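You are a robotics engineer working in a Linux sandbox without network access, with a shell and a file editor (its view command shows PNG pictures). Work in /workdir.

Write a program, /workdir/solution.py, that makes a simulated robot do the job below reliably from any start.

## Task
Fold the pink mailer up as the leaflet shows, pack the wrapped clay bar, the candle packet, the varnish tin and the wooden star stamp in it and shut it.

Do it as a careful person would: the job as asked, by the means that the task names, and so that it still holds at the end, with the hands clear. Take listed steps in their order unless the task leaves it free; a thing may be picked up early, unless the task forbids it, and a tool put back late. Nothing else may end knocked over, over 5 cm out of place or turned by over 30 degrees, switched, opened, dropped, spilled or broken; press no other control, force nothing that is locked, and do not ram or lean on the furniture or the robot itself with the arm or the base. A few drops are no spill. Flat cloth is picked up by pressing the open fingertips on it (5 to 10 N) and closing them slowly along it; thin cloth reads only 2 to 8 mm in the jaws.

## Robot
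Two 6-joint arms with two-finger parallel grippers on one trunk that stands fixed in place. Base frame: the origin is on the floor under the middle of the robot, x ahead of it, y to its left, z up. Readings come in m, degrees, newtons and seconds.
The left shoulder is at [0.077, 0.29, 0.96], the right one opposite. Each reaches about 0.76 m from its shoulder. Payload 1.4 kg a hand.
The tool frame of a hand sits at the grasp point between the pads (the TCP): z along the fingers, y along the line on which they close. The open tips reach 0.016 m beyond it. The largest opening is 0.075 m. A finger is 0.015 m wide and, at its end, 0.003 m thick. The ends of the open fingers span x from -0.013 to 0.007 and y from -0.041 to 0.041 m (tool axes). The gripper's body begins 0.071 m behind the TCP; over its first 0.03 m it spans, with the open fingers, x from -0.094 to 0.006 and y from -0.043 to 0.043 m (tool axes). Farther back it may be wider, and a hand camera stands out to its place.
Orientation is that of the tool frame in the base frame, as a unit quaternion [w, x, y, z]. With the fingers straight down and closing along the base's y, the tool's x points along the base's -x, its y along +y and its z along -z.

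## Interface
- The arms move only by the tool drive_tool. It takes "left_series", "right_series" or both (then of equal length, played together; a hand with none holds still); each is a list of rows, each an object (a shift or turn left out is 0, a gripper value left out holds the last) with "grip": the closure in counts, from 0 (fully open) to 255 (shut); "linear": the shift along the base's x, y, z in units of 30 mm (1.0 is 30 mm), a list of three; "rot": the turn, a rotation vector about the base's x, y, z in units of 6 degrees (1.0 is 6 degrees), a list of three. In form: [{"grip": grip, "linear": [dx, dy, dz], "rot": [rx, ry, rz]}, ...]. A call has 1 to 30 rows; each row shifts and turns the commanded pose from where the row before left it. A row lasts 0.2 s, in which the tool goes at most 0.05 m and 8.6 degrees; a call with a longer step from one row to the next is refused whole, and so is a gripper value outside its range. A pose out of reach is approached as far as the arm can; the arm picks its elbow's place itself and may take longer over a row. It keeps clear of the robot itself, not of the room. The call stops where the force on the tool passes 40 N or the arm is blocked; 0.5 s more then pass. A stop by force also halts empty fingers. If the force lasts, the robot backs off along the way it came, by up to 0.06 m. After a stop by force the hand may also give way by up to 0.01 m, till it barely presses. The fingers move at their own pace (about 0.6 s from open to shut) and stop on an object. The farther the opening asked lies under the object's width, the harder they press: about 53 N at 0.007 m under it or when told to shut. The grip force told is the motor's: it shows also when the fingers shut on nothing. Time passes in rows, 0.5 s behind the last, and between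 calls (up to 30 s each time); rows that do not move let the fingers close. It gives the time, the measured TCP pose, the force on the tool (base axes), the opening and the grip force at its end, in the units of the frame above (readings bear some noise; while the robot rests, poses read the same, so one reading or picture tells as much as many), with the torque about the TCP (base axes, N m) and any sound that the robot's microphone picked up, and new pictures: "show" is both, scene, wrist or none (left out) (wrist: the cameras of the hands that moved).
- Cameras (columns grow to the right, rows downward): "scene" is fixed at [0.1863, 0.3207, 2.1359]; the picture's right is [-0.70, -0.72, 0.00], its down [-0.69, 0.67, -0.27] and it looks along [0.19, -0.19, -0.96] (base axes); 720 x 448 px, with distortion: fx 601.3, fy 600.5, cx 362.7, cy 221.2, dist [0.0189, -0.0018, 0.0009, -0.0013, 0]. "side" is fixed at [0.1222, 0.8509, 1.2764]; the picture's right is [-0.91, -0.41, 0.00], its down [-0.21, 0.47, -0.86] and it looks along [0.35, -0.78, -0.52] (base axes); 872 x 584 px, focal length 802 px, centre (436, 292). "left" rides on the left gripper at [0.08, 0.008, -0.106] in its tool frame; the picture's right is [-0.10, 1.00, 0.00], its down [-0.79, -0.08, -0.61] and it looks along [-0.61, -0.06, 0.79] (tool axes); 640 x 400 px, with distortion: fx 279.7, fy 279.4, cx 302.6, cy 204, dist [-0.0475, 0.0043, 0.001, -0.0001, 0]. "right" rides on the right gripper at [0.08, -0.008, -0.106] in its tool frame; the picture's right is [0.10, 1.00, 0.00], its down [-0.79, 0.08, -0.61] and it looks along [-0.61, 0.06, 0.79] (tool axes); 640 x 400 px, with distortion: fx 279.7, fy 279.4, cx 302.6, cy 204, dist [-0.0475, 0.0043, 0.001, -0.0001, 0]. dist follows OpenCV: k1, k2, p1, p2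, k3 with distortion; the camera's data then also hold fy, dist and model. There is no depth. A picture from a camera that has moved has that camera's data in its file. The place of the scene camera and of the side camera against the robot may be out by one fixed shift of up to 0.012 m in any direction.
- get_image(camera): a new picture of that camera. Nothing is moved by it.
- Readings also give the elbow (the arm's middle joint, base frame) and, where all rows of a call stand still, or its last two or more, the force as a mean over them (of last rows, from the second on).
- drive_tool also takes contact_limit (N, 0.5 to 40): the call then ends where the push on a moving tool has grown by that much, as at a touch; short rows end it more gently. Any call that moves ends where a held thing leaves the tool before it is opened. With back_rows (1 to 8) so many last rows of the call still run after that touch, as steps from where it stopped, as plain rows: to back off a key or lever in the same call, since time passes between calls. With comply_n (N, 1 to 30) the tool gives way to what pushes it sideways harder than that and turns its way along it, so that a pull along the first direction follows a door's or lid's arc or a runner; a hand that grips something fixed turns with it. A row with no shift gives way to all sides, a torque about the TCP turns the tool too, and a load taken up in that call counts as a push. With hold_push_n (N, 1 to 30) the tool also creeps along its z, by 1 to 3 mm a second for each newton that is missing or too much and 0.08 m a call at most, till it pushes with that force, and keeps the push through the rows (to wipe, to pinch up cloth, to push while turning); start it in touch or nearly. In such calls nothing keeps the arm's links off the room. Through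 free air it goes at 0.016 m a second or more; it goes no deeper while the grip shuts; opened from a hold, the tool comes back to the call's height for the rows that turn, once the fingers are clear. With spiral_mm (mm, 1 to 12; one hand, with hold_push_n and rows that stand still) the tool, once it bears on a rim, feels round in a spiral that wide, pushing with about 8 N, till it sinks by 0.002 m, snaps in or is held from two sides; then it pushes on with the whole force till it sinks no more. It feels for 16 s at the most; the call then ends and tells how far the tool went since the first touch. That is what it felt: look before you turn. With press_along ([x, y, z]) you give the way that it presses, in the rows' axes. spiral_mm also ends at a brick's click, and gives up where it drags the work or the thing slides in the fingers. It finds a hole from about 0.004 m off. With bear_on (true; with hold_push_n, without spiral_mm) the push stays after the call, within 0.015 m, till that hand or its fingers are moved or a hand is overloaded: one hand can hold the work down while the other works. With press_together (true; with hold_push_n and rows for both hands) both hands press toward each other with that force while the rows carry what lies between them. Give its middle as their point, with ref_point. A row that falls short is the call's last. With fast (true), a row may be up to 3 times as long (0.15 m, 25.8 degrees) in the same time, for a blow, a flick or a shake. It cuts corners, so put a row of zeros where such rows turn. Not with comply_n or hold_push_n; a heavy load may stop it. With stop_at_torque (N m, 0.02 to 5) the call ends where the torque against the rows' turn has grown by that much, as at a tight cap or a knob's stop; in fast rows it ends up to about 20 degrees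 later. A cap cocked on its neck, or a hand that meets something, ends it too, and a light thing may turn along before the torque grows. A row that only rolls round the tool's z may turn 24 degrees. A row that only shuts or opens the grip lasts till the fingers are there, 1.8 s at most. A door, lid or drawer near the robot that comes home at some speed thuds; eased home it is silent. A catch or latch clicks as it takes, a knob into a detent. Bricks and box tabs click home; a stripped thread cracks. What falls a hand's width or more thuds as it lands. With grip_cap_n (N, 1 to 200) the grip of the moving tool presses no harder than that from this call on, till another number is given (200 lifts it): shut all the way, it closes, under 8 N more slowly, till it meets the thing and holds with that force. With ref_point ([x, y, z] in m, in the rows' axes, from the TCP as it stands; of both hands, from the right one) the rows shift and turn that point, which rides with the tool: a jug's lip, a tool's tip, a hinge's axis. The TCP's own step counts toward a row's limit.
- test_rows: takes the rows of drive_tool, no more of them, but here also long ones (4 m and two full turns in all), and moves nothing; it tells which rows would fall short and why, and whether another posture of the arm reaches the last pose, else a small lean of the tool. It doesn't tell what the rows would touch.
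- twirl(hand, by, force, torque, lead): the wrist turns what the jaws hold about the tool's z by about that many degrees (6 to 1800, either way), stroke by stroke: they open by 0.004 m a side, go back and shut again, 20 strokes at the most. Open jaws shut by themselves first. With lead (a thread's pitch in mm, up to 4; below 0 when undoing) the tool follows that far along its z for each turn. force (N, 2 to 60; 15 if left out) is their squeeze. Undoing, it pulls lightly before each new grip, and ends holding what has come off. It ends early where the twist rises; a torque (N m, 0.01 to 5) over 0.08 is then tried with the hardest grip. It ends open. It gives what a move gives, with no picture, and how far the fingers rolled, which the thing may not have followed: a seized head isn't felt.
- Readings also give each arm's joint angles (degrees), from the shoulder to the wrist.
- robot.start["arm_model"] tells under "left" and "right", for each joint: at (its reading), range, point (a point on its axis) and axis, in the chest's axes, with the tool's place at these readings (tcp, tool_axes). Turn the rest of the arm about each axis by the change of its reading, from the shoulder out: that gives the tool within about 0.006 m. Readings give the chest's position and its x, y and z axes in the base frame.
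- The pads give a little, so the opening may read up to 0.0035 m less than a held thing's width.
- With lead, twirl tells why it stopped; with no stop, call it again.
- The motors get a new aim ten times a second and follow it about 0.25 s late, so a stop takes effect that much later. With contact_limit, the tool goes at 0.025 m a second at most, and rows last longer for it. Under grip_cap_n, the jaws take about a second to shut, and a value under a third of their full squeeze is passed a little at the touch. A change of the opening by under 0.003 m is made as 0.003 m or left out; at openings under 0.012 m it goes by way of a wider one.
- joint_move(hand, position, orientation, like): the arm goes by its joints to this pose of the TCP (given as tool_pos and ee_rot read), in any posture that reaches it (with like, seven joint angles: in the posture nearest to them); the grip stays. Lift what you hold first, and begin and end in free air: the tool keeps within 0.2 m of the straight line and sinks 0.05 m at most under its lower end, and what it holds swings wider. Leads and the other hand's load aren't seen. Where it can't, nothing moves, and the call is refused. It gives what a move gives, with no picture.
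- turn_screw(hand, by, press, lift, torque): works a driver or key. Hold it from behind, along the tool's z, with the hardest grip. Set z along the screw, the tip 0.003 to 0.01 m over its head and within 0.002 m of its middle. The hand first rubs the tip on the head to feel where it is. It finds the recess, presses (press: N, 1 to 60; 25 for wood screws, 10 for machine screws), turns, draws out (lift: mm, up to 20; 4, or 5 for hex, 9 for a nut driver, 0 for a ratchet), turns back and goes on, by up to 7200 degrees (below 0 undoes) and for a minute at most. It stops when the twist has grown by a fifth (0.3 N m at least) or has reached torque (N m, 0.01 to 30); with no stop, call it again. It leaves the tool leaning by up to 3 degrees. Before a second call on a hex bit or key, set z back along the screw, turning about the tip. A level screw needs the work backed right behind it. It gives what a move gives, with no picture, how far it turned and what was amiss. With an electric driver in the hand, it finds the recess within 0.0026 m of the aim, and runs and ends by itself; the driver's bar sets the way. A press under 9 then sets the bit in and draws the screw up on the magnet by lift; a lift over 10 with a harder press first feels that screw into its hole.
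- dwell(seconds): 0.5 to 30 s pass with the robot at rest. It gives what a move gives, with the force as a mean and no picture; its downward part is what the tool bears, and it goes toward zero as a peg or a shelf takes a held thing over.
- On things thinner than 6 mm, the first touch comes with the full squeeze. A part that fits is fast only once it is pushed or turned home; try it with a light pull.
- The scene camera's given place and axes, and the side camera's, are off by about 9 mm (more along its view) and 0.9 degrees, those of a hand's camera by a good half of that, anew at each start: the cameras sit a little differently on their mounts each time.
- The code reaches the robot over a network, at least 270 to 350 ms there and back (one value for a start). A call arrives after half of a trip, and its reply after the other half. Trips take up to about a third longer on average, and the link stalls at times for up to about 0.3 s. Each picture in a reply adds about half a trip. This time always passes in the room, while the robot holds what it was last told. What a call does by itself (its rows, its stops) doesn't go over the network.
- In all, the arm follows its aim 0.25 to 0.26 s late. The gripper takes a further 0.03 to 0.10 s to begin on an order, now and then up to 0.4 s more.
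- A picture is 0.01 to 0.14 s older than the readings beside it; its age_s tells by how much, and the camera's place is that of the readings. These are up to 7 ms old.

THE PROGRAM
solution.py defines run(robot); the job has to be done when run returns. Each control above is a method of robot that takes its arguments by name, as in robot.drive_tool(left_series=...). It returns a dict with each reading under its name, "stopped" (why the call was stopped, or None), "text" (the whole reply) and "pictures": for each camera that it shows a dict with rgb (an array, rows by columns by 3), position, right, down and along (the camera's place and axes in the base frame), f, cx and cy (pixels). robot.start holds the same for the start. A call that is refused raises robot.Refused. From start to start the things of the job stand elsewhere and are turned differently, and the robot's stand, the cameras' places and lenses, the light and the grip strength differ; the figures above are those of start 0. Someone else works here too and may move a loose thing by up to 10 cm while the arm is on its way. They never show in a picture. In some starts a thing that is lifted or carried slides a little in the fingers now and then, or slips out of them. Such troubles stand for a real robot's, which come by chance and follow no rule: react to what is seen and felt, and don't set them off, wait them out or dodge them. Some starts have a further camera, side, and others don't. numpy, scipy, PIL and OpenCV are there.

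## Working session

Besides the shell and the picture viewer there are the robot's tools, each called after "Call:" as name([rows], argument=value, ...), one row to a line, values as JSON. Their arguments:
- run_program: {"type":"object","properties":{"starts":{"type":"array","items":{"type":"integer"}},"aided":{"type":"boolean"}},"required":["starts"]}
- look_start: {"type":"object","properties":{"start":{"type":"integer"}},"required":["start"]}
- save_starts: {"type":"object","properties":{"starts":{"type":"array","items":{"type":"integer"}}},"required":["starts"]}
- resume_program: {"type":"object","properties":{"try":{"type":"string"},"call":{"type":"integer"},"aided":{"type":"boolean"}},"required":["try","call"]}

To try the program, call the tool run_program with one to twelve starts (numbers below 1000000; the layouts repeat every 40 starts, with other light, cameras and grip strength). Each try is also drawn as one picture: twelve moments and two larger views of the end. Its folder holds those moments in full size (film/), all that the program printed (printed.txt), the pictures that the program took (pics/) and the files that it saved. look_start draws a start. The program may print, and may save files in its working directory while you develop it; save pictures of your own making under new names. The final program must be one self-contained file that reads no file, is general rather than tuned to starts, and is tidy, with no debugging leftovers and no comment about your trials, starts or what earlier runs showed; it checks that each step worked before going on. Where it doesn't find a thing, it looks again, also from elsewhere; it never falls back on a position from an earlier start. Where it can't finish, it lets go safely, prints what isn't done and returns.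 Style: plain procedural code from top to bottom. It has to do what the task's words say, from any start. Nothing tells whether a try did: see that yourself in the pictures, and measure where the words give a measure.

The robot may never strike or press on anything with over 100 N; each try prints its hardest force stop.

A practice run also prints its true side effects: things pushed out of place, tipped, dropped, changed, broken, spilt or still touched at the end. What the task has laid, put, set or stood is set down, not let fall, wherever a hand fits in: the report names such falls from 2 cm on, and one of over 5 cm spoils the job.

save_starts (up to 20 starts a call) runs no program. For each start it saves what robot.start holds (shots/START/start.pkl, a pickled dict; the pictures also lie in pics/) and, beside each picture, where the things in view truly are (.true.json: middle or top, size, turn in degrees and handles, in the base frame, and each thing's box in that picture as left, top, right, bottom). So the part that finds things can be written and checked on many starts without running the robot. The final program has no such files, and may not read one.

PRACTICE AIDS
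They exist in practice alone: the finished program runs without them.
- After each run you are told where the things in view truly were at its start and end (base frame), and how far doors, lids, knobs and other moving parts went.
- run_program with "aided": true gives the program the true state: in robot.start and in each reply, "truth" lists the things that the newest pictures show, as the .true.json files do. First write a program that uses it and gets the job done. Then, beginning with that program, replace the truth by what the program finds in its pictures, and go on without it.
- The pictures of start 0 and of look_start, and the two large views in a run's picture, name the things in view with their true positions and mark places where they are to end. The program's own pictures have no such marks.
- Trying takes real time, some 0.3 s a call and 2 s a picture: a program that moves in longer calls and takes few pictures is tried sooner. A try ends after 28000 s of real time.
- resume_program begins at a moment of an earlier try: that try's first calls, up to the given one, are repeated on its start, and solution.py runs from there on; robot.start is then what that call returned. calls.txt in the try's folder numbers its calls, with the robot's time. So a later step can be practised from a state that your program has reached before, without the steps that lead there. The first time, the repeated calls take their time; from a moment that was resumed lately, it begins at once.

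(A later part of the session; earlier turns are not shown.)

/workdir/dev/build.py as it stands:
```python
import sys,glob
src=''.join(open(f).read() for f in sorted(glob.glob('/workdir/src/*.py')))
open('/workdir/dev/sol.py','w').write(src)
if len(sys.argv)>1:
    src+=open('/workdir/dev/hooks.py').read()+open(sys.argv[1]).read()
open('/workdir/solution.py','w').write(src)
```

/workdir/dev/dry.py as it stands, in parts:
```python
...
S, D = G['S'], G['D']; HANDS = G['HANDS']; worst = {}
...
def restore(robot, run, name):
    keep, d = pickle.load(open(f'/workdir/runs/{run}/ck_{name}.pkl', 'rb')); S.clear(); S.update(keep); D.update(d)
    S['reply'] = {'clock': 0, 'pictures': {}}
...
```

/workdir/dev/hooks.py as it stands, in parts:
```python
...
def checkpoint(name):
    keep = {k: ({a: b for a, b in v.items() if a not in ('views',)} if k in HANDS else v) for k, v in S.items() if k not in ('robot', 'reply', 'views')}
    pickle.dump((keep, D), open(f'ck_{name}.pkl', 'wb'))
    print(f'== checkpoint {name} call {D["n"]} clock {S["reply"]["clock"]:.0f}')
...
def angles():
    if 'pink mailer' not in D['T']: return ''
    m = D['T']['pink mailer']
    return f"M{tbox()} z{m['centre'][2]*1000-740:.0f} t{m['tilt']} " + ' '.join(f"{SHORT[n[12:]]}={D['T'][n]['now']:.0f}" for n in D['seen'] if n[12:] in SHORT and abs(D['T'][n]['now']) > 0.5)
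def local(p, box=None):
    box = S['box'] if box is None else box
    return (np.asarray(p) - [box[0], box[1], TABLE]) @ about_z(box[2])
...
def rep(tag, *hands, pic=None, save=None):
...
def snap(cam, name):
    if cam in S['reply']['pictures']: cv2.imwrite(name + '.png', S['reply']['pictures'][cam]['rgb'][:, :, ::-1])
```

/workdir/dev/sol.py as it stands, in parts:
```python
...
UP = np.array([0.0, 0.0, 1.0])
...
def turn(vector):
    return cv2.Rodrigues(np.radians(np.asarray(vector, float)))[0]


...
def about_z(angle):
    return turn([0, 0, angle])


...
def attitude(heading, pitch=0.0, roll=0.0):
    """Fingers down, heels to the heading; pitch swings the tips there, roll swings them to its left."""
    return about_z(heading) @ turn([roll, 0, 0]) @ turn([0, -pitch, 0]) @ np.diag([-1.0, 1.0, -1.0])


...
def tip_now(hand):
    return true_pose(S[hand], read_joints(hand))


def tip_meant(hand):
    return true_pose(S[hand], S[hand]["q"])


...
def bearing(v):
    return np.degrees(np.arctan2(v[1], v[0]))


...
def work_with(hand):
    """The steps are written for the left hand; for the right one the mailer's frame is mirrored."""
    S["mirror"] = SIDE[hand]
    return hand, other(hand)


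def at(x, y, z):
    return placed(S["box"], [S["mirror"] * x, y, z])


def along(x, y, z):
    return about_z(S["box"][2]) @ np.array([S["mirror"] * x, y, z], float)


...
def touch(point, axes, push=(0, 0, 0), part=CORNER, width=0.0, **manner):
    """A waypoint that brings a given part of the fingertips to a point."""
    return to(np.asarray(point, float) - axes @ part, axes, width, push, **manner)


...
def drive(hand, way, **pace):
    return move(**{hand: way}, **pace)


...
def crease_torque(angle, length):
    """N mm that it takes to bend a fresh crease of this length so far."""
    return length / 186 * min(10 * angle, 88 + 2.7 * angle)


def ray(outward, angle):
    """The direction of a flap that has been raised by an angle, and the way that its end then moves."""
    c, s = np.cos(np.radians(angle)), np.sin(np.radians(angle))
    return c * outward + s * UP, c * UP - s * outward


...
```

```bash
cd /workdir && for r in 010 011 012; do echo "== $r"; sed -n '/^def run/,$p' runs/${r}_*/solution.py;  cat runs/${r}_*/out.txt | cut -c1-220; done; cat runs/033_start13/printed.txt | tail -30 | cut -c1-250
```

```text
== 010
def run(robot):
    restore(robot,'009_start22','cal')
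    RR=A(180,35); RL=A(0,5,25); w=50
    move(left=fin((-45,-119,40),RL,-1,w,free=True), right=to(B(15,15,50),RR,50,free=True),step=45,swing=8)
    move(right=[to(B(15,15,8)),to(B(15,15,4),push=V(0,0,-12))],step=15,rest=1)
    v=glance('left',fin((-45,-119,14),RL,-1,w),step=15)
    cv2.imwrite('l0.png',v['rgb'][:,:,::-1])
    print('local fit', fit_blank([v],S['box'],(6,4,3,2)), S['box'], fin_now('left',-1))
    rep('hover','left','right',pic='side',save='s0')
    move(left=fin((-45,-119,0),RL,-1,w,(0,0,-3)),step=5,rest=1); rep(f"down {fin_now('left',-1)}",'left','right')
    move(left=fin((-45,-116.5,0),RL,-1,w,(0,4,-2)),step=1,rest=1); rep(f"push {fin_now('left',-1)}",'left','right',pic='left',save='s1')
    for a in (3,8,15,30,50):
        y,z=arc(-56.5,-60,-a)
        move(left=fin((-45,y,z-1),RL,-1,w,(0,4,0)),step=3,rest=1); rep(f"a{a} {fin_now('left',-1)}",'left',pic='side',save=f'a{a}')
    checkpoint('up')
local fit [419.8  35.9 -95.7] [418.8  37.1 -95.9] [ -45.5 -121.6   11.9]
[24] hover |l [-40.  -97.7  23.4] e[-0.9 -2.4 -2.2] F[ 0.1  0.6 -0. ] w50 |r [18.8  9.1  5.5] e[ 3.7 -5.8  1.5] F[ -1.6   0.8 -13.3] w50 | M[428.  29. -97.] z1 t0 
[25] down [ -49.5 -126.2    0.4] |l [ -43.7 -102.1   11.5] e[-4.5 -6.9 -0.1] F[ 0.8  2.8 -5.1] w50 |r [18.7  9.3  5.5] e[ 3.7 -5.6  1.6] F[ -1.6   0.7 -13.3] w50 | 
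[27] push [ -46.6 -113.2    1.9] |l [-40.6 -89.4  13.8] e[-1.5  3.3  2.2] F[ 0.6  5.5 -4.6] w50 |r [18.5  9.7  5.6] e[ 3.5 -5.2  1.6] F[ -1.5   0.7 -13.3] w50 | M[428.  29. -97.] z1 t0 
[29] a3 [ -41.7 -102.6   10.3] |l [-36.  -79.4  23.1] e[ 3.1 13.3  7.9] F[-0.4  0.7  2.1] w50 | M[429.  30. -98.] z1 t0 
[31] a8 [-35.8 -94.4  18.1] |l [-30.4 -71.6  31.7] e[ 8.7 20.6 11.3] F[-1.1 -0.6  1.8] w50 | M[429.  30. -98.] z1 t0 
[33] a15 [-34.  -91.9  26.7] |l [-28.6 -69.2  40.5] e[10.5 21.6 12.8] F[-0.8  0.4 -0. ] w50 | M[429.  30. -98.] z1 t0 
[35] a30 [-35.2 -86.1  41.3] |l [-29.8 -63.4  55.2] e[ 9.3 21.4 13. ] F[-0.6  0.9 -1.4] w50 | M[429.  30. -98.] z1 t0 
[37] a50 [-37.9 -75.3  56.4] |l [-32.3 -52.4  69.9] e[ 6.8 18.9 11.8] F[-0.2  1.7 -1.9] w50 | M[429.  30. -98.] z1 t0 
== checkpoint up call 37 clock 92
== 011
def run(robot):
    restore(robot,'009_start22','cal')
    RR=A(180,35); RL=A(0,5,25); w=50
    move(left=fin((-45,-119,40),RL,-1,w,free=True), right=to(B(15,15,50),RR,50,free=True),step=45,swing=8)
    move(right=[to(B(15,15,8)),to(B(15,15,4),push=V(0,0,-12))],step=15,rest=1)
    checkpoint('hold')
    for k,(RL,f) in enumerate(((A(0,5,25),3),(A(0,0,0),4),(A(0,5,45),3))):
        move(left=fin((-45,-119,25),RL,-1,w))
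        move(left=fin((-45,-119,10),RL,-1,w),step=10)
        move(left=fin((-45,-119,0),RL,-1,w,(0,0,-1)),step=5,rest=1); rep(f"down {fin_now('left',-1)}",'left')
        move(left=fin((-45,-116,0),RL,-1,w,(0,f,-1)),step=1,rest=1); rep(f"push {fin_now('left',-1)}",'left',pic='left',save=f'k{k}p')
        for up in (1,3,5,6,7,8,9,10,11):
            move(left=fin((-45,-116,0),RL,-1,w,(0,f,up)),step=1); rep(f"up{up} {fin_now('left',-1)}",'left',pic='left',save=f'k{k}u{up}')
            if fin_now('left',-1)[1]>-106: break
== checkpoint hold call 22 clock 74
[25] down [ -45.8 -123.2    1. ] |l [-40.3 -99.3  12.5] e[-1.1 -4.   0.8] F[ 0.4  2.5 -3.6] w50 | 
[27] push [ -44.8 -113.7    1.7] |l [-38.7 -89.9  13.5] e[0.4 2.4 1.9] F[ 0.4  6.3 -6.7] w50 | M[428.  29. -97.] z1 t0 
[29] up1 [ -45.1 -113.     2.2] |l [-39.1 -89.2  14.1] e[0.  3.  2.5] F[ 0.6  5.8 -4. ] w50 | M[428.  29. -97.] z1 t0 
[31] up3 [ -45.2 -112.5    2.5] |l [-39.1 -88.8  14.4] e[-0.   3.5  2.8] F[ 0.6  5.9 -2.2] w50 | M[428.  29. -97.] z1 t0 
[33] up5 [ -42.5 -108.2    4.1] |l [-36.5 -84.6  16.4] e[2.7 7.6 4.8] F[0.3 4.6 0.7] w50 | M[432.  30. -99.] z1 t0 
[35] up6 [ -41.2 -105.1    5.7] |l [-35.2 -81.7  18.3] e[ 3.9 10.6  6.6] F[0.4 4.8 0.8] w50 | M[433.  30. -99.] z1 t0 
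   ! 36 drive_tool left hand out of reach, approached as far as the arm can: row 7 (row 7: the arm would meet the other arm; short by 0.004 m and 4.0 degrees) the left forearm leant on something, up to 7 N
   ! 37 drive_tool left hand out of reach, approached as far as the arm can: row 1 (row 1: the arm would meet the other arm; short by 0.011 m and 3.0 degrees) the left forearm leant on something, up to 5 N
   ! 38 drive_tool left hand out of reach, approached as far as the arm can: row 1 (row 1: the arm would meet the other arm; short by 0.01 m and 1.0 degrees) the left forearm leant on something, up to 5 N
[38] down [ -41.6 -117.1   23.5] |l [-35.4 -90.7  25.1] e[0. 0. 0.] F[ -1.2   2.5 -16.9] w50 | 
   ! 39 drive_tool left hand out of reach, approached as far as the arm can: row 1 (row 1: the arm would meet the other arm; short by 0.006 m and 1.0 degrees) the right forearm leant on something, up to 5 N
[40] push [ -41.6 -117.1   23.5] |l [-35.4 -90.7  25.1] e[0. 0. 0.] F[ -2.    6.2 -16.6] w50 | M[433.  30. -99.] z1 t0 
   ! 41 drive_tool left hand out of reach, approached as far as the arm can: row 1 (row 1: the arm would meet the other arm; short by 0.007 m and 1.0 degrees) the right forearm leant on something, up to 5 N
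[42] up1 [ -41.8 -117.2   23.2] |l [-35.6 -90.9  24.8] e[0. 0. 0.] F[ -2.    6.1 -14.4] w50 | M[433.  30. -99.] z1 t0 
   ! 43 drive_tool left hand out of reach, approached as far as the arm can: row 1 (row 1: the arm would meet the other arm; short by 0.006 m and 1.0 degrees) the right forearm leant on something, up to 5 N
[44] up3 [ -41.6 -117.2   23.6] |l [-35.4 -90.9  25.2] e[0. 0. 0.] F[ -2.1   6.2 -13.3] w50 | M[433.  30. -99.] z1 t0 
   ! 45 drive_tool left hand out of reach, approached as far as the arm can: row 1 (row 1: the arm would meet the other arm; short by 0.007 m and 1.0 degrees) the right forearm leant on something, up to 6 N
[46] up5 [ -41.7 -117.2   23.6] |l [-35.4 -90.9  25.2] e[0. 0. 0.] F[ -1.9   6.3 -11.3] w50 | M[433.  30. -99.] z1 t0 
   ! 47 drive_tool left hand out of reach, approached as far as the arm can: row 1 (row 1: the arm would meet the other arm; short by 0.006 m and 0.0 degrees) the right forearm leant on something, up to 6 N
[48] up6 [ -41.7 -117.2   23.6] |l [-35.4 -90.9  25.2] e[0. 0. 0.] F[ -1.8   6.4 -10.4] w50 | M[433.  30. -99.] z1 t0 
   ! 49 drive_tool left hand out of reach, approached as far as the arm can: row 1 (row 1: the arm would meet the other arm; short by 0.006 m and 0.0 degrees) the right forearm leant on something, up to 6 N
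[50] up7 [ -41.7 -117.4   23.6] |l [-35.4 -91.   25.2] e[0. 0. 0.] F[-1.9  6.3 -9.4] w50 | M[433.  30. -99.] z1 t0 
   ! 51 drive_tool left hand out of reach, approached as far as the arm can: row 1 (row 1: the arm would meet the other arm; short by 0.006 m and 0.0 degrees) the right forearm leant on something, up to 6 N
[52] up8 [ -41.7 -117.4   23.6] |l [-35.4 -91.   25.2] e[0. 0. 0.] F[-1.8  6.4 -8.5] w50 | M[433.  30. -99.] z1 t0 
   ! 53 drive_tool left hand out of reach, approached as far as the arm can: row 1 (row 1: the arm would meet the other arm; short by 0.006 m and 0.0 degrees) the right forearm leant on something, up to 6 N
[54] up9 [ -41.7 -117.5   23.6] |l [-35.5 -91.1  25.2] e[0. 0. 0.] F[-1.9  6.3 -7.5] w50 | M[433.  30. -99.] z1 t0 
   ! 55 drive_tool left hand out of reach, approached as far as the arm can: row 1 (row 1: the arm would meet the other arm; short by 0.006 m and 0.0 degrees) the right forearm leant on something, up to 6 N
[56] up10 [ -41.3 -116.9   23.9] |l [-35.  -90.6  25.5] e[0. 0. 0.] F[-1.9  6.3 -6.8] w50 | M[433.  30. -99.] z1 t0 
   ! 57 drive_tool left hand out of reach, approached as far as the arm can: row 1 (row 1: the arm would meet the other arm; short by 0.006 m and 0.0 degrees) the right forearm leant on something, up to 6 N
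[58] up11 [ -41.3 -116.9   23.9] |l [-35.1 -90.6  25.5] e[0. 0. 0.] F[-1.9  6.2 -5.7] w50 | M[433.  30. -99.] z1 t0 
   ! 59 drive_tool the right forearm leant on something, up to 6 N
[61] down [ -51.6 -118.5    2. ] |l [ -44.9 -100.4   20.9] e[-5.8  0.3  1.9] F[ 1.1  0.7 -1.5] w50 | 
[63] push [ -50.7 -114.3    2.5] |l [-43.9 -96.2  21.5] e[-4.8  1.5  2.5] F[ 1.9  8.4 -6.8] w50 | M[433.  31. -99.] z1 t0 
[65] up1 [ -47.7 -110.     3.2] |l [-41.2 -92.1  22.5] e[-2.1  5.6  3.4] F[ 1.5  4.3 -1.8] w50 | M[433.  31. -99.] z1 t0 
[67] up3 [ -42.4 -105.2    4.1] |l [-36.4 -87.3  23.7] e[ 2.7 10.4  4.7] F[0.7 0.1 3.5] w50 | M[434.  31. -99.] z1 t0 
== 012
def run(robot):
    restore(robot,'009_start13','cal'); tsync()
    RR=A(180,40); RL=A(0,15,45); w=60
    move(right=to(B(15,15,50),RR,50,free=True),step=45,swing=8)
    move(right=[to(B(15,15,8)),to(B(15,15,4),push=V(0,0,-7))],step=15,rest=1)
    move(right=to(B(15,-30,4),push=V(0,-2,-7)),step=6,rest=1); rep('drag','right',pic='side')
    move(right=to(push=V(0,0,-12)))
    tsync('side')
    move(left=fin((-45,-130,40),RL,-1,w,free=True),step=45,swing=8)
    move(left=[fin((-45,-130,-18),RL,-1,w),fin((-45,-103,-18),RL,-1,w)],step=10,rest=1)
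    rep(f"under {fin_now('left',-1)}",'left','right',pic='side',save='u')
    checkpoint('under')
    for y,z in ((-103,-12),(-103,-6),(-103,0),(-102,6),(-100,14),(-92,28),(-75,42),(-55,45),(-35,40),(-20,30),(-40,40),(-60,45),(-80,40),(-100,30)):
        move(left=fin((-45,y,z),RL,-1,w),step=4,rest=1); rep(f"{y,z} {fin_now('left',-1)}",'left',pic='side',save=f'a{y}_{z}')
    checkpoint('up')
    call('dwell',seconds=10); rep('wait',pic='side')
[23] drag |r [ 16.9 -26.3   6.4] e[1.9 3.8 2.4] F[-2.  -1.9 -9.5] w50 | M[ 442. -107.  -84.] z1 t0 
[28] under [ -44.5 -104.9  -18.1] |l [-38.6 -83.8   5.3] e[ 0.7 -1.9 -0. ] F[ 1.2  2.4 -2.5] w60 |r [16.4 -1.3  5.1] e[2.9 4.6 1.2] F[ -1.6  -0.1 -13.1] w50 | M[ 442. -107.  -84.] z1 t0 
== checkpoint under call 28 clock 82
[30] (-103, -12) [ -43.4 -103.9  -11. ] |l [-37.5 -82.8  12.3] e[ 1.8 -1.   1. ] F[-0.   1.  -1.6] w60 | M[ 442. -107.  -84.] z1 t0 
[32] (-103, -6) [ -42.7 -104.5   -6.2] |l [-36.7 -83.4  17. ] e[ 2.6 -1.5 -0.2] F[-0.4  0.7 -1.1] w60 | M[ 442. -107.  -84.] z1 t0 F=1
[34] (-103, 0) [ -43.1 -105.5   -2.9] |l [-37.  -84.2  20.3] e[ 2.3 -2.3 -3. ] F[-0.6  0.4 -0.5] w60 | M[ 442. -107.  -84.] z1 t0 F=4
[36] (-102, 6) [ -43.4 -106.6    0.6] |l [-37.1 -85.1  23.5] e[ 2.2 -4.2 -5.7] F[-0.6  0.7  0. ] w60 | M[ 442. -107.  -84.] z1 t0 F=5
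[38] (-100, 14) [ -44.6 -108.6    4.5] |l [-38.  -86.8  27.2] e[  1.3  -7.9 -10.1] F[-0.6  1.6  0.1] w60 | M[ 442. -107.  -84.] z1 t0 F=7
[40] (-92, 28) [ -46.1 -108.7   10.8] |l [-39.3 -86.3  33. ] e[ -0.  -15.4 -18.3] F[-0.8  2.8  0.9] w60 | M[ 442. -107.  -84.] z1 t0 F=12
[42] (-75, 42) [-54.1 -99.   16.2] |l [-46.4 -75.9  37.5] e[ -7.1 -22.  -27.8] F[0.2 4.1 1.5] w60 | M[ 447. -106.  -88.] z2 t0 F=17
[44] (-55, 45) [-60.8 -85.   16.8] |l [-52.3 -61.7  37.5] e[-13.  -27.8 -30.8] F[ 1.2  6.  -0.6] w60 | M[ 456. -108.  -93.] z1 t0 F=19 RO=1
[46] (-35, 40) [-62.3 -67.4  11.9] |l [-53.4 -44.1  32.3] e[-14.1 -30.2 -31. ] F[ 2.7  7.9 -2.1] w60 | M[ 466. -113.  -99.] z1 t0 F=19
[48] (-20, 30) [-63.6 -53.4   4. ] |l [-54.4 -30.1  24.4] e[-15.1 -31.2 -28.9] F[ 3.3  8.8 -3.4] w60 | M[ 474. -119. -104.] z1 t0 F=15
[50] (-40, 40) [-62.5 -55.4  14.3] |l [-54.6 -32.5  35.5] e[-15.3 -13.6 -27.8] F[ 0.1 -0.8  6. ] w60 | M[ 475. -119. -104.] z1 t0 F=22
[52] (-60, 45) [-50.2 -60.3  44.7] |l [-44.2 -38.9  67.8] e[-4.9 -0.  -0.5] F[-0.4 -1.9  2.8] w60 | M[ 474. -119. -104.] z1 t0 F=7
[54] (-80, 40) [-46.5 -79.5  39.5] |l [-40.8 -58.2  62.7] e[-1.5  0.7 -0.6] F[-0.1 -1.3  2.6] w60 | M[ 474. -119. -104.] z1 t0 F=7
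[56] (-100, 30) [-47.1 -99.   28.8] |l [-41.3 -77.8  52.2] e[-2.   1.  -1.1] F[-0.1 -1.1  1.3] w60 | M[ 474. -119. -104.] z1 t0 F=7
== checkpoint up call 56 clock 117
[58] wait | M[ 474. -119. -104.] z1 t0 F=7
```

```bash
cd /workdir && export OMP_NUM_THREADS=1
cat > dev/e3.py <<'E'
def run(robot):
    restore(robot,'033_start13','hold'); D['tolerant']=True
    holder, hand = work_with('left')
    hinge, outward, length = at(-55,-56.5,1.5), along(0,-1,0), 58.7
    lengthwise = np.cross(outward, UP); side = np.sign(lengthwise[0]); w=40
    for pitch,lean,press,rate,down in ((20,9,6,1.0,2.5),(8,9,6,1.0,2.5),(20,6,8,1.3,4)):
        def T(point,a,push=(0,0,0),**k):
            axes = turn((rate*a-lean) * lengthwise) @ attitude(bearing(side * lengthwise), pitch)
            return touch(point, axes, push, np.array([6.0, side * (w / 2+1), 0.0]), w, **k)
        edge = hinge + (length + 1) * outward -2 * UP
        start = edge + 8*outward + 25*side*lengthwise
        drive(hand, T(start + 50 * UP, 0, free=True), step=45, swing=8)
        drive(hand, [T(start + 8 * UP, 0), T(start, 0, -down * UP, step=2.5)], step=30); rep('down',hand)
        drive(hand, T(edge, 0, -press * outward - down*UP - 1.5*side*lengthwise, step=4), step=30,show='wrist')
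        rep(f'edge {pitch,lean,press,rate}', hand); snap(hand,f'e{pitch}_{press}')
        drive(hand,T(edge + 1.5*UP, 0, -press*outward, step=0.7)); rep(' 0',hand)
        for angle in (4,9,15,22,30,38):
            radial, onward = ray(outward, angle)
            drive(hand,T(hinge + (length + 1) * radial, angle, 0.9*crease_torque(angle,186)/length * onward - press * radial),step=3,show='wrist'); rep(f'  {angle} '+angles()[20:], hand)
            if (tip_now(hand)[0] - tip_meant(hand)[0]) @ radial < -12: break
        drive(hand, T(hinge + (length + 25) * radial+10*UP, angle), step=15); rep('',pic='side')
        if D['T']['pink mailer front wall']['now']>4: break
E
python3 dev/build.py dev/e3.py; python3 dev/dry.py
```

```text
rows 105
  arms run:879 (-31.3, '(12, 17)')
  arms run:881 (-5.3, '(12, 17)')
```

```bash
cd /workdir && export OMP_NUM_THREADS=1 && sed -i 's/(4,9,15,22,30,38)/(4,9,15,21,27)/; s/((20,9,6,1.0,2.5),(8,9,6,1.0,2.5),(20,6,8,1.3,4))/((20,11,6,0.6,2.5),(8,9,6,0.6,2.5),(20,6,8,0.5,4))/' dev/e3.py && python3 dev/build.py dev/e3.py; python3 dev/dry.py
```

```text
rows 94
```

Call:
resume_program(try="033_start13", call=57, aided=true)

```text
start 13: the program ran to its end; ended at 164 s after 25 calls; force stops 0; side effects: kit box is still touched; picture: runs/034_start13/film.png
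truly, at the start (base frame, m): pink mailer middle [0.466, -0.103, 0.741], turned -84.0 degrees; wrapped clay bar middle [0.591, 0.197, 0.749], turned 14.0 degrees; pink mailer inside top [0.47, -0.103, 0.743], turned -84.0 degrees; candle packet middle [0.428, 0.214, 0.749], turned 76.0 degrees; varnish tin middle [0.506, -0.365, 0.749], turned 58.0 degrees; wooden star stamp middle [0.551, -0.446, 0.749], turned -12.0 degrees; pink mailer right front ear middle [0.393, -0.226, 0.741], turned to -0.0 degrees (shut 90.0, open 0.0); pink mailer front wall middle [0.381, -0.112, 0.741], turned to 0.0 degrees (shut 90.0, open 0.0); pink mailer right outer wall middle [0.478, -0.225, 0.741], turned to -0.0 degrees (shut 90.0, open 0.0); pink mailer right wall top middle [0.482, -0.258, 0.741], turned to 0.0 degrees (shut 90.0, open 0.0); pink mailer right inner wall middle [0.485, -0.29, 0.741], turned to 0.0 degrees (shut 90.0, open 0.0); pink mailer left front ear middle [0.37, 0.003, 0.741], turned to -0.0 degrees (shut 90.0, open 0.0); pink mailer right back ear middle [0.562, -0.209, 0.741], turned to 0.0 degrees (shut 90.0, open 0.0); pink mailer left wall top middle [0.45, 0.052, 0.741], turned to 0.0 degrees (shut 90.0, open 0.0); pink mailer left outer wall middle [0.454, 0.019, 0.741], turned to -0.0 degrees (shut 90.0, open 0.0); pink mailer left inner wall middle [0.447, 0.084, 0.741], turned to 0.0 degrees (shut 90.0, open 0.0)
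truly, at the end (base frame, m): pink mailer middle [0.481, -0.065, 0.741], turned -1.0 degrees; wrapped clay bar middle [0.586, 0.223, 0.749], turned -13.0 degrees; pink mailer inside top [0.481, -0.061, 0.743], turned -1.0 degrees; candle packet middle [0.407, 0.221, 0.749], turned 54.0 degrees; varnish tin middle [0.506, -0.365, 0.749], turned 58.0 degrees; wooden star stamp middle [0.551, -0.446, 0.749], turned -12.0 degrees; pink mailer back wall middle [0.483, 0.021, 0.741], turned to 0.0 degrees (shut 90.0, open 0.0); pink mailer front wall middle [0.479, -0.151, 0.741], turned to 0.0 degrees (shut 90.0, open 0.0); pink mailer left front ear middle [0.364, -0.147, 0.742], turned to 0.2 degrees (shut 90.0, open 0.0); pink mailer left outer wall middle [0.358, -0.062, 0.742], turned to 0.0 degrees (shut 90.0, open 0.0); pink mailer right outer wall middle [0.604, -0.068, 0.742], turned to 0.0 degrees (shut 90.0, open 0.0); pink mailer left back ear middle [0.368, 0.022, 0.742], turned to 0.2 degrees (shut 90.0, open 0.0); pink mailer right back ear middle [0.598, 0.017, 0.742], turned to 0.2 degrees (shut 90.0, open 0.0); pink mailer lid middle [0.485, 0.106, 0.741], turned to -0.0 degrees (shut 90.0, open 0.0); pink mailer left wall top middle [0.325, -0.061, 0.742], turned to -0.0 degrees (shut 90.0, open 0.0); pink mailer right wall top middle [0.637, -0.068, 0.742], turned to -0.1 degrees (shut 90.0, open 0.0)
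truly, parts that move: pink mailer right front ear turns from 90 (shut) to 0 (open) degrees: -0 at the start, -0 to -0 on the way, 0 at the end; pink mailer front wall turns from 90 (shut) to 0 (open) degrees: 0 at the start, 0 to 8.2 on the way, 0 at the end; pink mailer right outer wall turns from 90 (shut) to 0 (open) degrees: -0 at the start, -0 to -0 on the way, 0 at the end; pink mailer right wall top turns from 90 (shut) to 0 (open) degrees: 0 at the start, -0.1 to 0 on the way, -0.1 at the end; pink mailer right inner wall turns from 90 (shut) to 0 (open) degrees: 0 at the start, 0 to 0.1 on the way, 0.1 at the end; pink mailer left front ear turns from 90 (shut) to 0 (open) degrees: -0 at the start, -0 to 0.2 on the way, 0.2 at the end; pink mailer right back ear turns from 90 (shut) to 0 (open) degrees: 0 at the start, 0 to 0.2 on the way, 0.2 at the end; pink mailer left wall top turns from 90 (shut) to 0 (open) degrees: 0 at the start, 0 to 0 on the way, -0 at the end
```

```bash
cd /workdir && cat runs/034*/out.txt | cut -c1-200
```

```text
[59] down |r [ -37.9 -106.3    4.2] e[-13.4  -2.3  -1.2] F[ 3  1 -6] R[-3 -1  8] w40 | 
[60] edge (20, 11, 6, 0.6) |r [-43.5 -91.1   7.8] e[6.  4.9 2.4] F[-1  6 -5] R[ 4 -5  1] w40 | 
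[61]  0 |r [-43.4 -91.6   8.7] e[6.1 4.4 1.7] F[-1  5  0] R[ 3 -5 -2] w40 | 
[62]   4  t0 F=4 |r [-42.8 -91.2  12. ] e[6.7 4.5 1.2] F[-2  5  1] R[ 0 -6 -2] w40 | 
[63]   9  t0  |r [-43.2 -77.7  19.8] e[ 6.3 17.1  4.9] F[-1  3  3] R[ 1 -1 -2] w40 | 
[65]  | M[481. -65.  -1.] z1 t0 
[67] down |r [ -29.8 -104.4    2.6] e[-5.6 -0.8 -0.9] F[ 1  0 -4] R[-1 -1  6] w40 | 
[68] edge (8, 9, 6, 0.6) |r [-36.2 -90.8   5.9] e[13.   4.9  2.3] F[-2  6 -5] R[ 5 -4  2] w40 | 
[69]  0 |r [-35.9 -90.7   6.6] e[13.3  4.9  1.6] F[-2  5  0] R[ 3 -5 -2] w40 | 
[70]   4  t0 F=4 |r [-35.4 -90.4  10.4] e[13.8  4.9  1.6] F[-2  5  1] R[ 1 -6 -2] w40 | 
[71]   9  t0  |r [-37.4 -62.5  19.7] e[11.8 32.1  6.7] F[-1  0  2] R[ 0  0 -1] w40 | 
[73]  | M[481. -65.  -1.] z1 t0 
[75] down |r [ -36.1 -109.5    2.3] e[-11.7  -5.9  -1.4] F[  4   2 -14] R[-1  0  9] w40 | 
[76] edge (20, 6, 8, 0.5) |r [-42.6 -90.    5.8] e[6.9 5.6 2.1] F[-2  7 -4] R[ 5 -6  2] w40 | 
[77]  0 |r [-41.3 -89.8   7.1] e[8.2 5.8 1.9] F[-2  6  3] R[ 2 -6 -2] w41 | 
[78]   4  t0 F=3 |r [-41.1 -89.8   9.8] e[8.4 5.5 0.6] F[-4  6  6] R[ 1 -8 -2] w41 | 
[79]   9  t0 F=8 |r [-41.1 -89.1  14.3] e[8.4 5.5 0.9] F[-4  7  8] R[ 1 -8 -3] w41 | 
[80]   15  t0  |r [-39.2 -48.9  26. ] e[10.3 44.2  7.6] F[-1  0  4] R[ 0  1 -1] w40 | 
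[82]  | M[481. -65.  -1.] z1 t0 
```

```bash
cd /workdir && export OMP_NUM_THREADS=1 && cat > dev/e3.py <<'E'
def run(robot):
    restore(robot,'033_start13','hold'); D['tolerant']=True
    holder, hand = work_with('left')
    hinge, outward, length = at(-55,-56.5,1.5), along(0,-1,0), 58.7
    lengthwise = np.cross(outward, UP); side = np.sign(lengthwise[0]); w=40
    for pitch,lean,press,rate,down in ((20,11,5,0.6,9),(8,9,6,0.6,9),(8,20,6,0.8,9),(20,9,3.5,0.6,9)):
        def T(point,a,push=(0,0,0),**k):
            axes = turn((rate*a-lean) * lengthwise) @ attitude(bearing(side * lengthwise), pitch)
            return touch(point, axes, push, np.array([6.0, side * (w / 2+1), 0.0]), w, **k)
        def zz(): 
            t,a=tip_now(hand); return local(t+a@[6.0, side * (w / 2+1), 0.0])
        edge = hinge + (length -2) * outward -2 * UP
        start = edge + 10*outward
        drive(hand, T(start + 30 * UP, 0, free=True), step=45, swing=8)
        drive(hand, [T(start + 8 * UP, 0), T(start, 0, -1 * UP, step=2)], step=30); rep(f'down {zz()}',hand)
        drive(hand, T(edge, 0, -2.5 * outward - 1*UP, step=1.5), step=30); rep(f'edge {zz()}',hand)
        drive(hand, T(edge, 0, -2.5 * outward - down*UP), step=30); rep(f'seat {zz()}',hand)
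        drive(hand, T(edge, 0, -press * outward - 3*UP), step=30,show='wrist')
        rep(f'edge {zz()} {pitch,lean,press,rate}', hand); snap(hand,f'e{pitch}_{press}')
        drive(hand,T(edge + 1.0*UP, 0, -press*outward, step=0.7)); rep(f' 0 {zz()}',hand)
        for angle in (4,9,15,21,27):
            radial, onward = ray(outward, angle)
            drive(hand,T(hinge + (length -2) * radial-onward, angle, 0.9*crease_torque(angle,186)/length * onward - press * radial),step=3,show='wrist'); rep(f'  {angle} {zz()}'+angles()[20:], hand)
            if (tip_now(hand)[0] - tip_meant(hand)[0]) @ radial < -10: break
        drive(hand, T(hinge + (length + 25) * radial+10*UP, angle), step=15); rep('',pic='side')
        if D['T']['pink mailer front wall']['now']>4: break
E
python3 dev/build.py dev/e3.py; python3 dev/dry.py
```

```text
rows 141
```

Call:
resume_program(try="033_start13", call=57, aided=true)

```text
start 13: the program ran to its end; ended at 189 s after 43 calls; force stops 0; side effects: kit box is still touched; picture: runs/035_start13/film.png
truly, at the start (base frame, m): pink mailer middle [0.466, -0.103, 0.741], turned -84.0 degrees; wrapped clay bar middle [0.591, 0.197, 0.749], turned 14.0 degrees; pink mailer inside top [0.47, -0.103, 0.743], turned -84.0 degrees; candle packet middle [0.428, 0.214, 0.749], turned 76.0 degrees; varnish tin middle [0.506, -0.365, 0.749], turned 58.0 degrees; wooden star stamp middle [0.551, -0.446, 0.749], turned -12.0 degrees; pink mailer right front ear middle [0.393, -0.226, 0.741], turned to -0.0 degrees (shut 90.0, open 0.0); pink mailer front wall middle [0.381, -0.112, 0.741], turned to 0.0 degrees (shut 90.0, open 0.0); pink mailer right outer wall middle [0.478, -0.225, 0.741], turned to -0.0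 degrees (shut 90.0, open 0.0); pink mailer right wall top middle [0.482, -0.258, 0.741], turned to 0.0 degrees (shut 90.0, open 0.0); pink mailer right inner wall middle [0.485, -0.29, 0.741], turned to 0.0 degrees (shut 90.0, open 0.0); pink mailer left front ear middle [0.37, 0.003, 0.741], turned to -0.0 degrees (shut 90.0, open 0.0); pink mailer right back ear middle [0.562, -0.209, 0.741], turned to 0.0 degrees (shut 90.0, open 0.0); pink mailer left wall top middle [0.45, 0.052, 0.741], turned to 0.0 degrees (shut 90.0, open 0.0); pink mailer left outer wall middle [0.454, 0.019, 0.741], turned to -0.0 degrees (shut 90.0, open 0.0); pink mailer left inner wall middle [0.447, 0.084, 0.741], turned to 0.0 degrees (shut 90.0, open 0.0)
truly, at the end (base frame, m): pink mailer middle [0.481, -0.065, 0.741], turned -1.0 degrees; wrapped clay bar middle [0.586, 0.223, 0.749], turned -13.0 degrees; pink mailer inside top [0.481, -0.061, 0.743], turned -1.0 degrees; candle packet middle [0.407, 0.221, 0.749], turned 54.0 degrees; varnish tin middle [0.506, -0.365, 0.749], turned 58.0 degrees; wooden star stamp middle [0.551, -0.446, 0.749], turned -12.0 degrees; pink mailer back wall middle [0.483, 0.021, 0.741], turned to 0.0 degrees (shut 90.0, open 0.0); pink mailer front wall middle [0.479, -0.151, 0.742], turned to 0.8 degrees (shut 90.0, open 0.0); pink mailer left front ear middle [0.365, -0.147, 0.742], turned to 0.2 degrees (shut 90.0, open 0.0); pink mailer left outer wall middle [0.358, -0.062, 0.742], turned to 0.0 degrees (shut 90.0, open 0.0); pink mailer right outer wall middle [0.604, -0.068, 0.741], turned to 0.0 degrees (shut 90.0, open 0.0); pink mailer left back ear middle [0.368, 0.022, 0.742], turned to 0.2 degrees (shut 90.0, open 0.0); pink mailer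 right back ear middle [0.598, 0.017, 0.742], turned to 0.1 degrees (shut 90.0, open 0.0); pink mailer lid middle [0.485, 0.105, 0.741], turned to -0.0 degrees (shut 90.0, open 0.0); pink mailer left wall top middle [0.325, -0.062, 0.742], turned to -0.0 degrees (shut 90.0, open 0.0); pink mailer right wall top middle [0.637, -0.068, 0.742], turned to -0.1 degrees (shut 90.0, open 0.0)
truly, parts that move: pink mailer right front ear turns from 90 (shut) to 0 (open) degrees: -0 at the start, -0 to -0 on the way, 0 at the end; pink mailer front wall turns from 90 (shut) to 0 (open) degrees: 0 at the start, 0 to 10.6 on the way, 0.8 at the end; pink mailer right outer wall turns from 90 (shut) to 0 (open) degrees: -0 at the start, -0 to -0 on the way, 0 at the end; pink mailer right wall top turns from 90 (shut) to 0 (open) degrees: 0 at the start, -0.1 to 0 on the way, -0.1 at the end; pink mailer right inner wall turns from 90 (shut) to 0 (open) degrees: 0 at the start, 0 to 0.1 on the way, 0.1 at the end; pink mailer left front ear turns from 90 (shut) to 0 (open) degrees: -0 at the start, -0 to 0.2 on the way, 0.2 at the end; pink mailer right back ear turns from 90 (shut) to 0 (open) degrees: 0 at the start, 0 to 0.2 on the way, 0.1 at the end; pink mailer left wall top turns from 90 (shut) to 0 (open) degrees: 0 at the start, 0 to 0 on the way, -0 at the end
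```

```bash
cd /workdir && cat runs/035*/out.txt | cut -c1-200
```

```text
[59] down [ -61.1 -123.9   -0.9] |r [ -55.3 -103.6    5.1] e[-5.8 -0.6 -0.4] F[ 2  1 -4] R[-2 -1  5] w40 | 
[60] edge [ -61.1 -120.3   -0.1] |r [ -55.3 -100.     5.4] e[-5.8 -7.  -0.1] F[  3   6 -10] R[-4 -5  6] w40 | 
[61] seat [ -62.6 -120.8   -1.8] |r [ -56.6 -100.5    3.4] e[-7.1 -7.5 -2.1] F[  2   5 -16] R[-2 -4 13] w40 | 
[62] edge [ -61.4 -119.6   -0.3] (20, 11, 5, 0.6) |r [-55.5 -99.3   5. ] e[-6.  -6.3 -0.4] F[  3   8 -10] R[-4 -5  7] w40 | 
[63]  0 [ -58.9 -112.1    2.1] |r [-53.1 -91.9   7.9] e[-3.6  1.2  1.4] F[1 5 0] R[-2 -5  0] w40 | 
[64]   4 [ -58.7 -111.9    3.1] t0  |r [-53.  -91.5   8.5] e[-3.5  1.2 -1.1] F[0 5 0] R[ 0 -5 -2] w40 | 
[65]   9 [ -57.7 -109.6    8.8] t0 F=1 |r [-52.1 -89.   13.3] e[-2.6  3.  -0.1] F[-1  4  2] R[ 0 -2 -2] w40 | 
[66]   15 [-41.7 -77.6  24.4] t0 F=1 |r [-37.  -57.   30.1] e[12.5 33.6 12.1] F[ 0  0 -2] R[-1 -1  0] w40 | 
[68]  | M[481. -65.  -1.] z1 t0 F=1
[70] down [ -58.5 -123.7   -0.7] |r [ -52.6 -103.1    3.4] e[-3.5 -0.5 -0.1] F[ 1  0 -3] R[1 0 5] w40 | 
[71] edge [ -57.9 -113.1    0.1] |r [-51.9 -92.5   4.2] e[-2.7  0.2  0.6] F[ 1  3 -5] R[-3 -3  2] w40 | 
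[72] seat [ -58.5 -113.6   -1.5] |r [-52.4 -93.    2.5] e[-3.3 -0.4 -1.1] F[  0   3 -12] R[-1 -2  8] w40 | 
[73] edge [ -57.9 -112.    -0. ] (8, 9, 6, 0.6) |r [-51.9 -91.3   4. ] e[-2.7  1.3  0.4] F[ 1  6 -6] R[-2 -4  6] w40 | 
[74]  0 [ -57.6 -111.6    1.1] |r [-51.6 -91.    5.2] e[-2.4  1.7  0.6] F[ 0  6 -1] R[-1 -5  0] w40 | 
[75]   4 [ -57.5 -111.2    2.7] t0 F=2 |r [-51.7 -90.5   6.3] e[-2.5  1.9 -1.3] F[ 0  6 -1] R[-2 -5 -1] w40 | 
[76]   9 [ -57.2 -110.8    7.3] t0 F=7 |r [-51.4 -89.9   9.8] e[-2.2  1.9 -1.7] F[-1  6 -1] R[-1 -6 -2] w40 | 
[77]   15 [ -57.3 -110.2   11.4] t0 F=11 |r [-51.5 -89.2  12.6] e[-2.3  1.4 -3.4] F[-1  6 -1] R[-3 -8 -2] w40 | 
[78]   21 [-52.8 -92.2  17.9] t0  |r [-47.  -71.2  18.8] e[ 2.2 17.7 -1.6] F[0 3 0] R[-2 -1  0] w40 | 
[80]  | M[481. -65.  -1.] z1 t0 
[82] down [ -58.3 -124.7   -0.6] |r [ -52.4 -105.2    7.3] e[-3.2 -1.5 -0.1] F[ 1  1 -2] R[0 0 4] w40 | 
[83] edge [ -54.4 -113.8    0.2] |r [-48.4 -94.4   8.1] e[ 0.8 -0.6  0.6] F[ 1  4 -5] R[-2 -2  3] w40 | 
[84] seat [ -55.3 -114.9   -1.6] |r [-49.3 -95.3   6.2] e[-0.1 -1.6 -1.2] F[  1   4 -12] R[-2 -2 10] w40 | 
[85] edge [ -54.9 -112.9   -0.1] (8, 20, 6, 0.8) |r [-48.8 -93.4   7.8] e[0.4 0.4 0.3] F[ 1  7 -7] R[-2 -5  7] w40 | 
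[86]  0 [ -54.6 -111.5    1.2] |r [-48.6 -92.1   9.2] e[0.6 1.7 0.8] F[ 0  6 -2] R[-1 -4  0] w40 | 
[87]   4 [ -53.7 -111.1    3.2] t0  |r [-47.9 -91.4  10.5] e[ 1.3  1.9 -0.8] F[-1  7 -3] R[ 0 -6 -2] w40 | 
[88]   9 [-52.  -91.8  15. ] t0 F=1 |r [-46.6 -71.8  22. ] e[ 2.6 20.6  7.2] F[0 2 1] R[ 0  1 -1] w40 | 
[90]  | M[481. -65.  -1.] z1 t0 F=1
[92] down [ -59.6 -126.5   -0.4] |r [ -53.8 -106.1    4.7] e[-4.3 -3.3 -0.1] F[  3   3 -11] R[-1 -1  6] w40 | 
[93] edge [ -59.3 -119.1    0.3] |r [-53.5 -98.6   5. ] e[-4.  -5.8  0.3] F[ 2  5 -7] R[-2 -2  2] w40 | 
[94] seat [ -60.3 -119.5   -1.2] |r [-54.5 -99.    3.4] e[-5.  -6.2 -1.3] F[  2   4 -15] R[-2 -3 10] w40 | 
[95] edge [ -59.6 -118.8   -0.2] (20, 9, 3.5, 0.6) |r [-53.7 -98.3   4.6] e[-4.2 -5.5 -0.2] F[ 2  6 -9] R[-3 -3  8] w40 | 
[96]  0 [ -57.5 -112.9    2.4] |r [-51.8 -92.5   7.5] e[-2.3  0.3  1.8] F[ 1  4 -1] R[-1 -4  0] w40 | 
[97]   4 [ -57.9 -112.7    4.1] t0 F=2 |r [-52.2 -92.2   8.8] e[-2.7  0.4 -0.1] F[0 3 2] R[-1 -3 -2] w40 | 
[98]   9 [ -50.7 -100.1   13.6] t0 F=1 |r [-45.4 -79.4  17.9] e[ 4.1 12.5  5.2] F[-1  1  4] R[ 0  1 -1] w40 | 
[100]  | M[481. -65.  -1.] z1 t0 F=1
```

```bash
cd /workdir && export OMP_NUM_THREADS=1
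cat > dev/e3.py <<'E'
def run(robot):
    restore(robot,'027_start13','hold'); D['tolerant']=True
    hand, holder = work_with('left')
    hinge, outward, length = at(0,56.5,1.5), along(0,1,0), 221
    lengthwise = np.cross(outward, UP); side = np.sign(lengthwise[0])
    part=np.array([-7.0, -side*3, 0.0])
    for p0,lean0,press,toe0 in ((-6,3,4,6),(0,3,4,6),(0,3,4,0)):
        def T(point,pitch,lean,toe,push=(0,0,0),**k):
            axes = about_z(-side*toe*-1) @ turn(-lean * lengthwise) @ attitude(bearing(side * lengthwise), pitch) if False else turn(-lean * lengthwise) @ attitude(bearing(side * lengthwise) - side*toe, pitch)
            return touch(point, axes, push, part, 0, **k)
        def zz(): 
            t,a=tip_now(hand); return f'{local(t+a@part)} {local(t+a@(part*[-1,1,1]))}'
        edge = hinge + (length -1) * outward -2 * UP
        start = edge + 9*outward; a=(p0,lean0,toe0)
        drive(hand, T(start + 30 * UP, *a, free=True), step=45, swing=8)
        drive(hand, [T(start + 8 * UP, *a), T(start, *a, -1 * UP, step=2)], step=30); rep(f'down {zz()}',hand)
        drive(hand, T(edge, *a, -press * outward - 1*UP, step=1.5), step=30); rep(f'edge {zz()}',hand)
        drive(hand, T(edge, *a, -press * outward - 7*UP), step=30); rep(f'seat {zz()}',hand)
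        drive(hand,T(edge + 1.0*UP, *a, -press*outward, step=0.7)); rep(f' 0 {zz()}',hand)
        radial, onward = ray(outward, 6); top=hinge+(length-1)*radial
        for k,(pt,b,f) in enumerate(((top,(p0,lean0-5,toe0),press),(top,(12,lean0-5,toe0),press),(top,(32,lean0-5,toe0),press),(top,(32,5,-6),press),(top,(32,25,-6),press),(top,(32,45,-3),2),(top-10*outward+8*UP,(32,45,0),0.5))):
            drive(hand,T(pt,*b,-f*radial+0.3*UP),step=5,swing=4,show='wrist'); rep(f'  {k} {zz()}'+angles()[20:], hand); snap(hand,f's{k}')
        rep('',pic='side',save='Q')
        if D['T']['pink mailer back wall']['now']>2: checkpoint('under'); break
        drive(hand, T(top+25*outward+10*UP,32,45,0), step=15)
E
python3 dev/build.py dev/e3.py; python3 dev/dry.py; python3 - <<'E'
import numpy as np,sys
sys.path.insert(0,'/workdir/dev'); from sol import *
outward=np.array([0,1.,0]); lw=np.cross(outward,UP); side=np.sign(lw[0])
a=turn(-20*lw)@attitude(bearing(side*lw)-side*6,0)
print(a.round(2), a@[-7,-side*3,0], a@[7,-side*3,0])
E
```

```text
rows 181
[[-0.99  0.1   0.  ]
 [ 0.1   0.93 -0.34]
 [-0.04 -0.34 -0.94]] [ 6.64806788 -3.49120704  1.27069544] [-7.27523866 -2.11606228  0.77018368]
```

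Call:
resume_program(try="027_start13", call=57, aided=true)

```text
start 13: the program ran to its end; ended at 201 s after 41 calls; force stops 0; side effects: kit box is still touched; kit box flap is still touched; picture: runs/036_start13/film.png
truly, at the start (base frame, m): pink mailer middle [0.466, -0.103, 0.741], turned -84.0 degrees; wrapped clay bar middle [0.591, 0.197, 0.749], turned 14.0 degrees; pink mailer inside top [0.47, -0.103, 0.743], turned -84.0 degrees; candle packet middle [0.428, 0.214, 0.749], turned 76.0 degrees; varnish tin middle [0.506, -0.365, 0.749], turned 58.0 degrees; wooden star stamp middle [0.551, -0.446, 0.749], turned -12.0 degrees; pink mailer right front ear middle [0.393, -0.226, 0.741], turned to -0.0 degrees (shut 90.0, open 0.0); pink mailer front wall middle [0.381, -0.112, 0.741], turned to 0.0 degrees (shut 90.0, open 0.0); pink mailer right outer wall middle [0.478, -0.225, 0.741], turned to -0.0 degrees (shut 90.0, open 0.0); pink mailer right wall top middle [0.482, -0.258, 0.741], turned to 0.0 degrees (shut 90.0, open 0.0); pink mailer right inner wall middle [0.485, -0.29, 0.741], turned to 0.0 degrees (shut 90.0, open 0.0); pink mailer left front ear middle [0.37, 0.003, 0.741], turned to -0.0 degrees (shut 90.0, open 0.0); pink mailer right back ear middle [0.562, -0.209, 0.741], turned to 0.0 degrees (shut 90.0, open 0.0); pink mailer left wall top middle [0.45, 0.052, 0.741], turned to 0.0 degrees (shut 90.0, open 0.0); pink mailer left outer wall middle [0.454, 0.019, 0.741], turned to -0.0 degrees (shut 90.0, open 0.0); pink mailer left inner wall middle [0.447, 0.084, 0.741], turned to 0.0 degrees (shut 90.0, open 0.0)
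truly, at the end (base frame, m): pink mailer middle [0.481, -0.066, 0.741], turned -1.0 degrees; wrapped clay bar middle [0.586, 0.223, 0.749], turned -13.0 degrees; pink mailer inside top [0.481, -0.062, 0.743], turned -1.0 degrees; candle packet middle [0.406, 0.221, 0.749], turned 54.0 degrees; varnish tin middle [0.506, -0.365, 0.749], turned 58.0 degrees; wooden star stamp middle [0.551, -0.446, 0.749], turned -12.0 degrees; pink mailer tuck flap middle [0.485, 0.184, 0.762], turned to 1.0 degrees (shut 90.0, open 0.0); pink mailer front wall middle [0.479, -0.151, 0.742], turned to 0.3 degrees (shut 90.0, open 0.0); pink mailer right front ear middle [0.594, -0.152, 0.742], turned to 0.1 degrees (shut 90.0, open 0.0); pink mailer right outer wall middle [0.604, -0.068, 0.742], turned to 0.1 degrees (shut 90.0, open 0.0); pink mailer lid middle [0.484, 0.104, 0.751], turned to 3.4 degrees (shut 90.0, open 0.0); pink mailer back wall middle [0.482, 0.021, 0.743], turned to 3.4 degrees (shut 90.0, open 0.0); pink mailer right wall top middle [0.636, -0.068, 0.742], turned to -0.1 degrees (shut 90.0, open 0.0); pink mailer right back ear middle [0.597, 0.017, 0.743], turned to 0.1 degrees (shut 90.0, open 0.0); pink mailer left lid wing middle [0.38, 0.107, 0.752], turned to 0.1 degrees (shut 90.0, open 0.0); pink mailer left front ear middle [0.364, -0.148, 0.742], turned to 0.2 degrees (shut 90.0, open 0.0)
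truly, parts that move: pink mailer right front ear turns from 90 (shut) to 0 (open) degrees: -0 at the start, -0 to 0.1 on the way, 0.1 at the end; pink mailer front wall turns from 90 (shut) to 0 (open) degrees: 0 at the start, 0 to 0.3 on the way, 0.3 at the end; pink mailer right outer wall turns from 90 (shut) to 0 (open) degrees: -0 at the start, -0 to 0.1 on the way, 0.1 at the end; pink mailer right wall top turns from 90 (shut) to 0 (open) degrees: 0 at the start, -0.1 to 0 on the way, -0.1 at the end; pink mailer right inner wall turns from 90 (shut) to 0 (open) degrees: 0 at the start, 0 to 0.1 on the way, 0.1 at the end; pink mailer left front ear turns from 90 (shut) to 0 (open) degrees: -0 at the start, -0 to 0.2 on the way, 0.2 at the end; pink mailer right back ear turns from 90 (shut) to 0 (open) degrees: 0 at the start, 0 to 0.2 on the way, 0.1 at the end; pink mailer left wall top turns from 90 (shut) to 0 (open) degrees: 0 at the start, 0 to 0 on the way, 0 at the end
```

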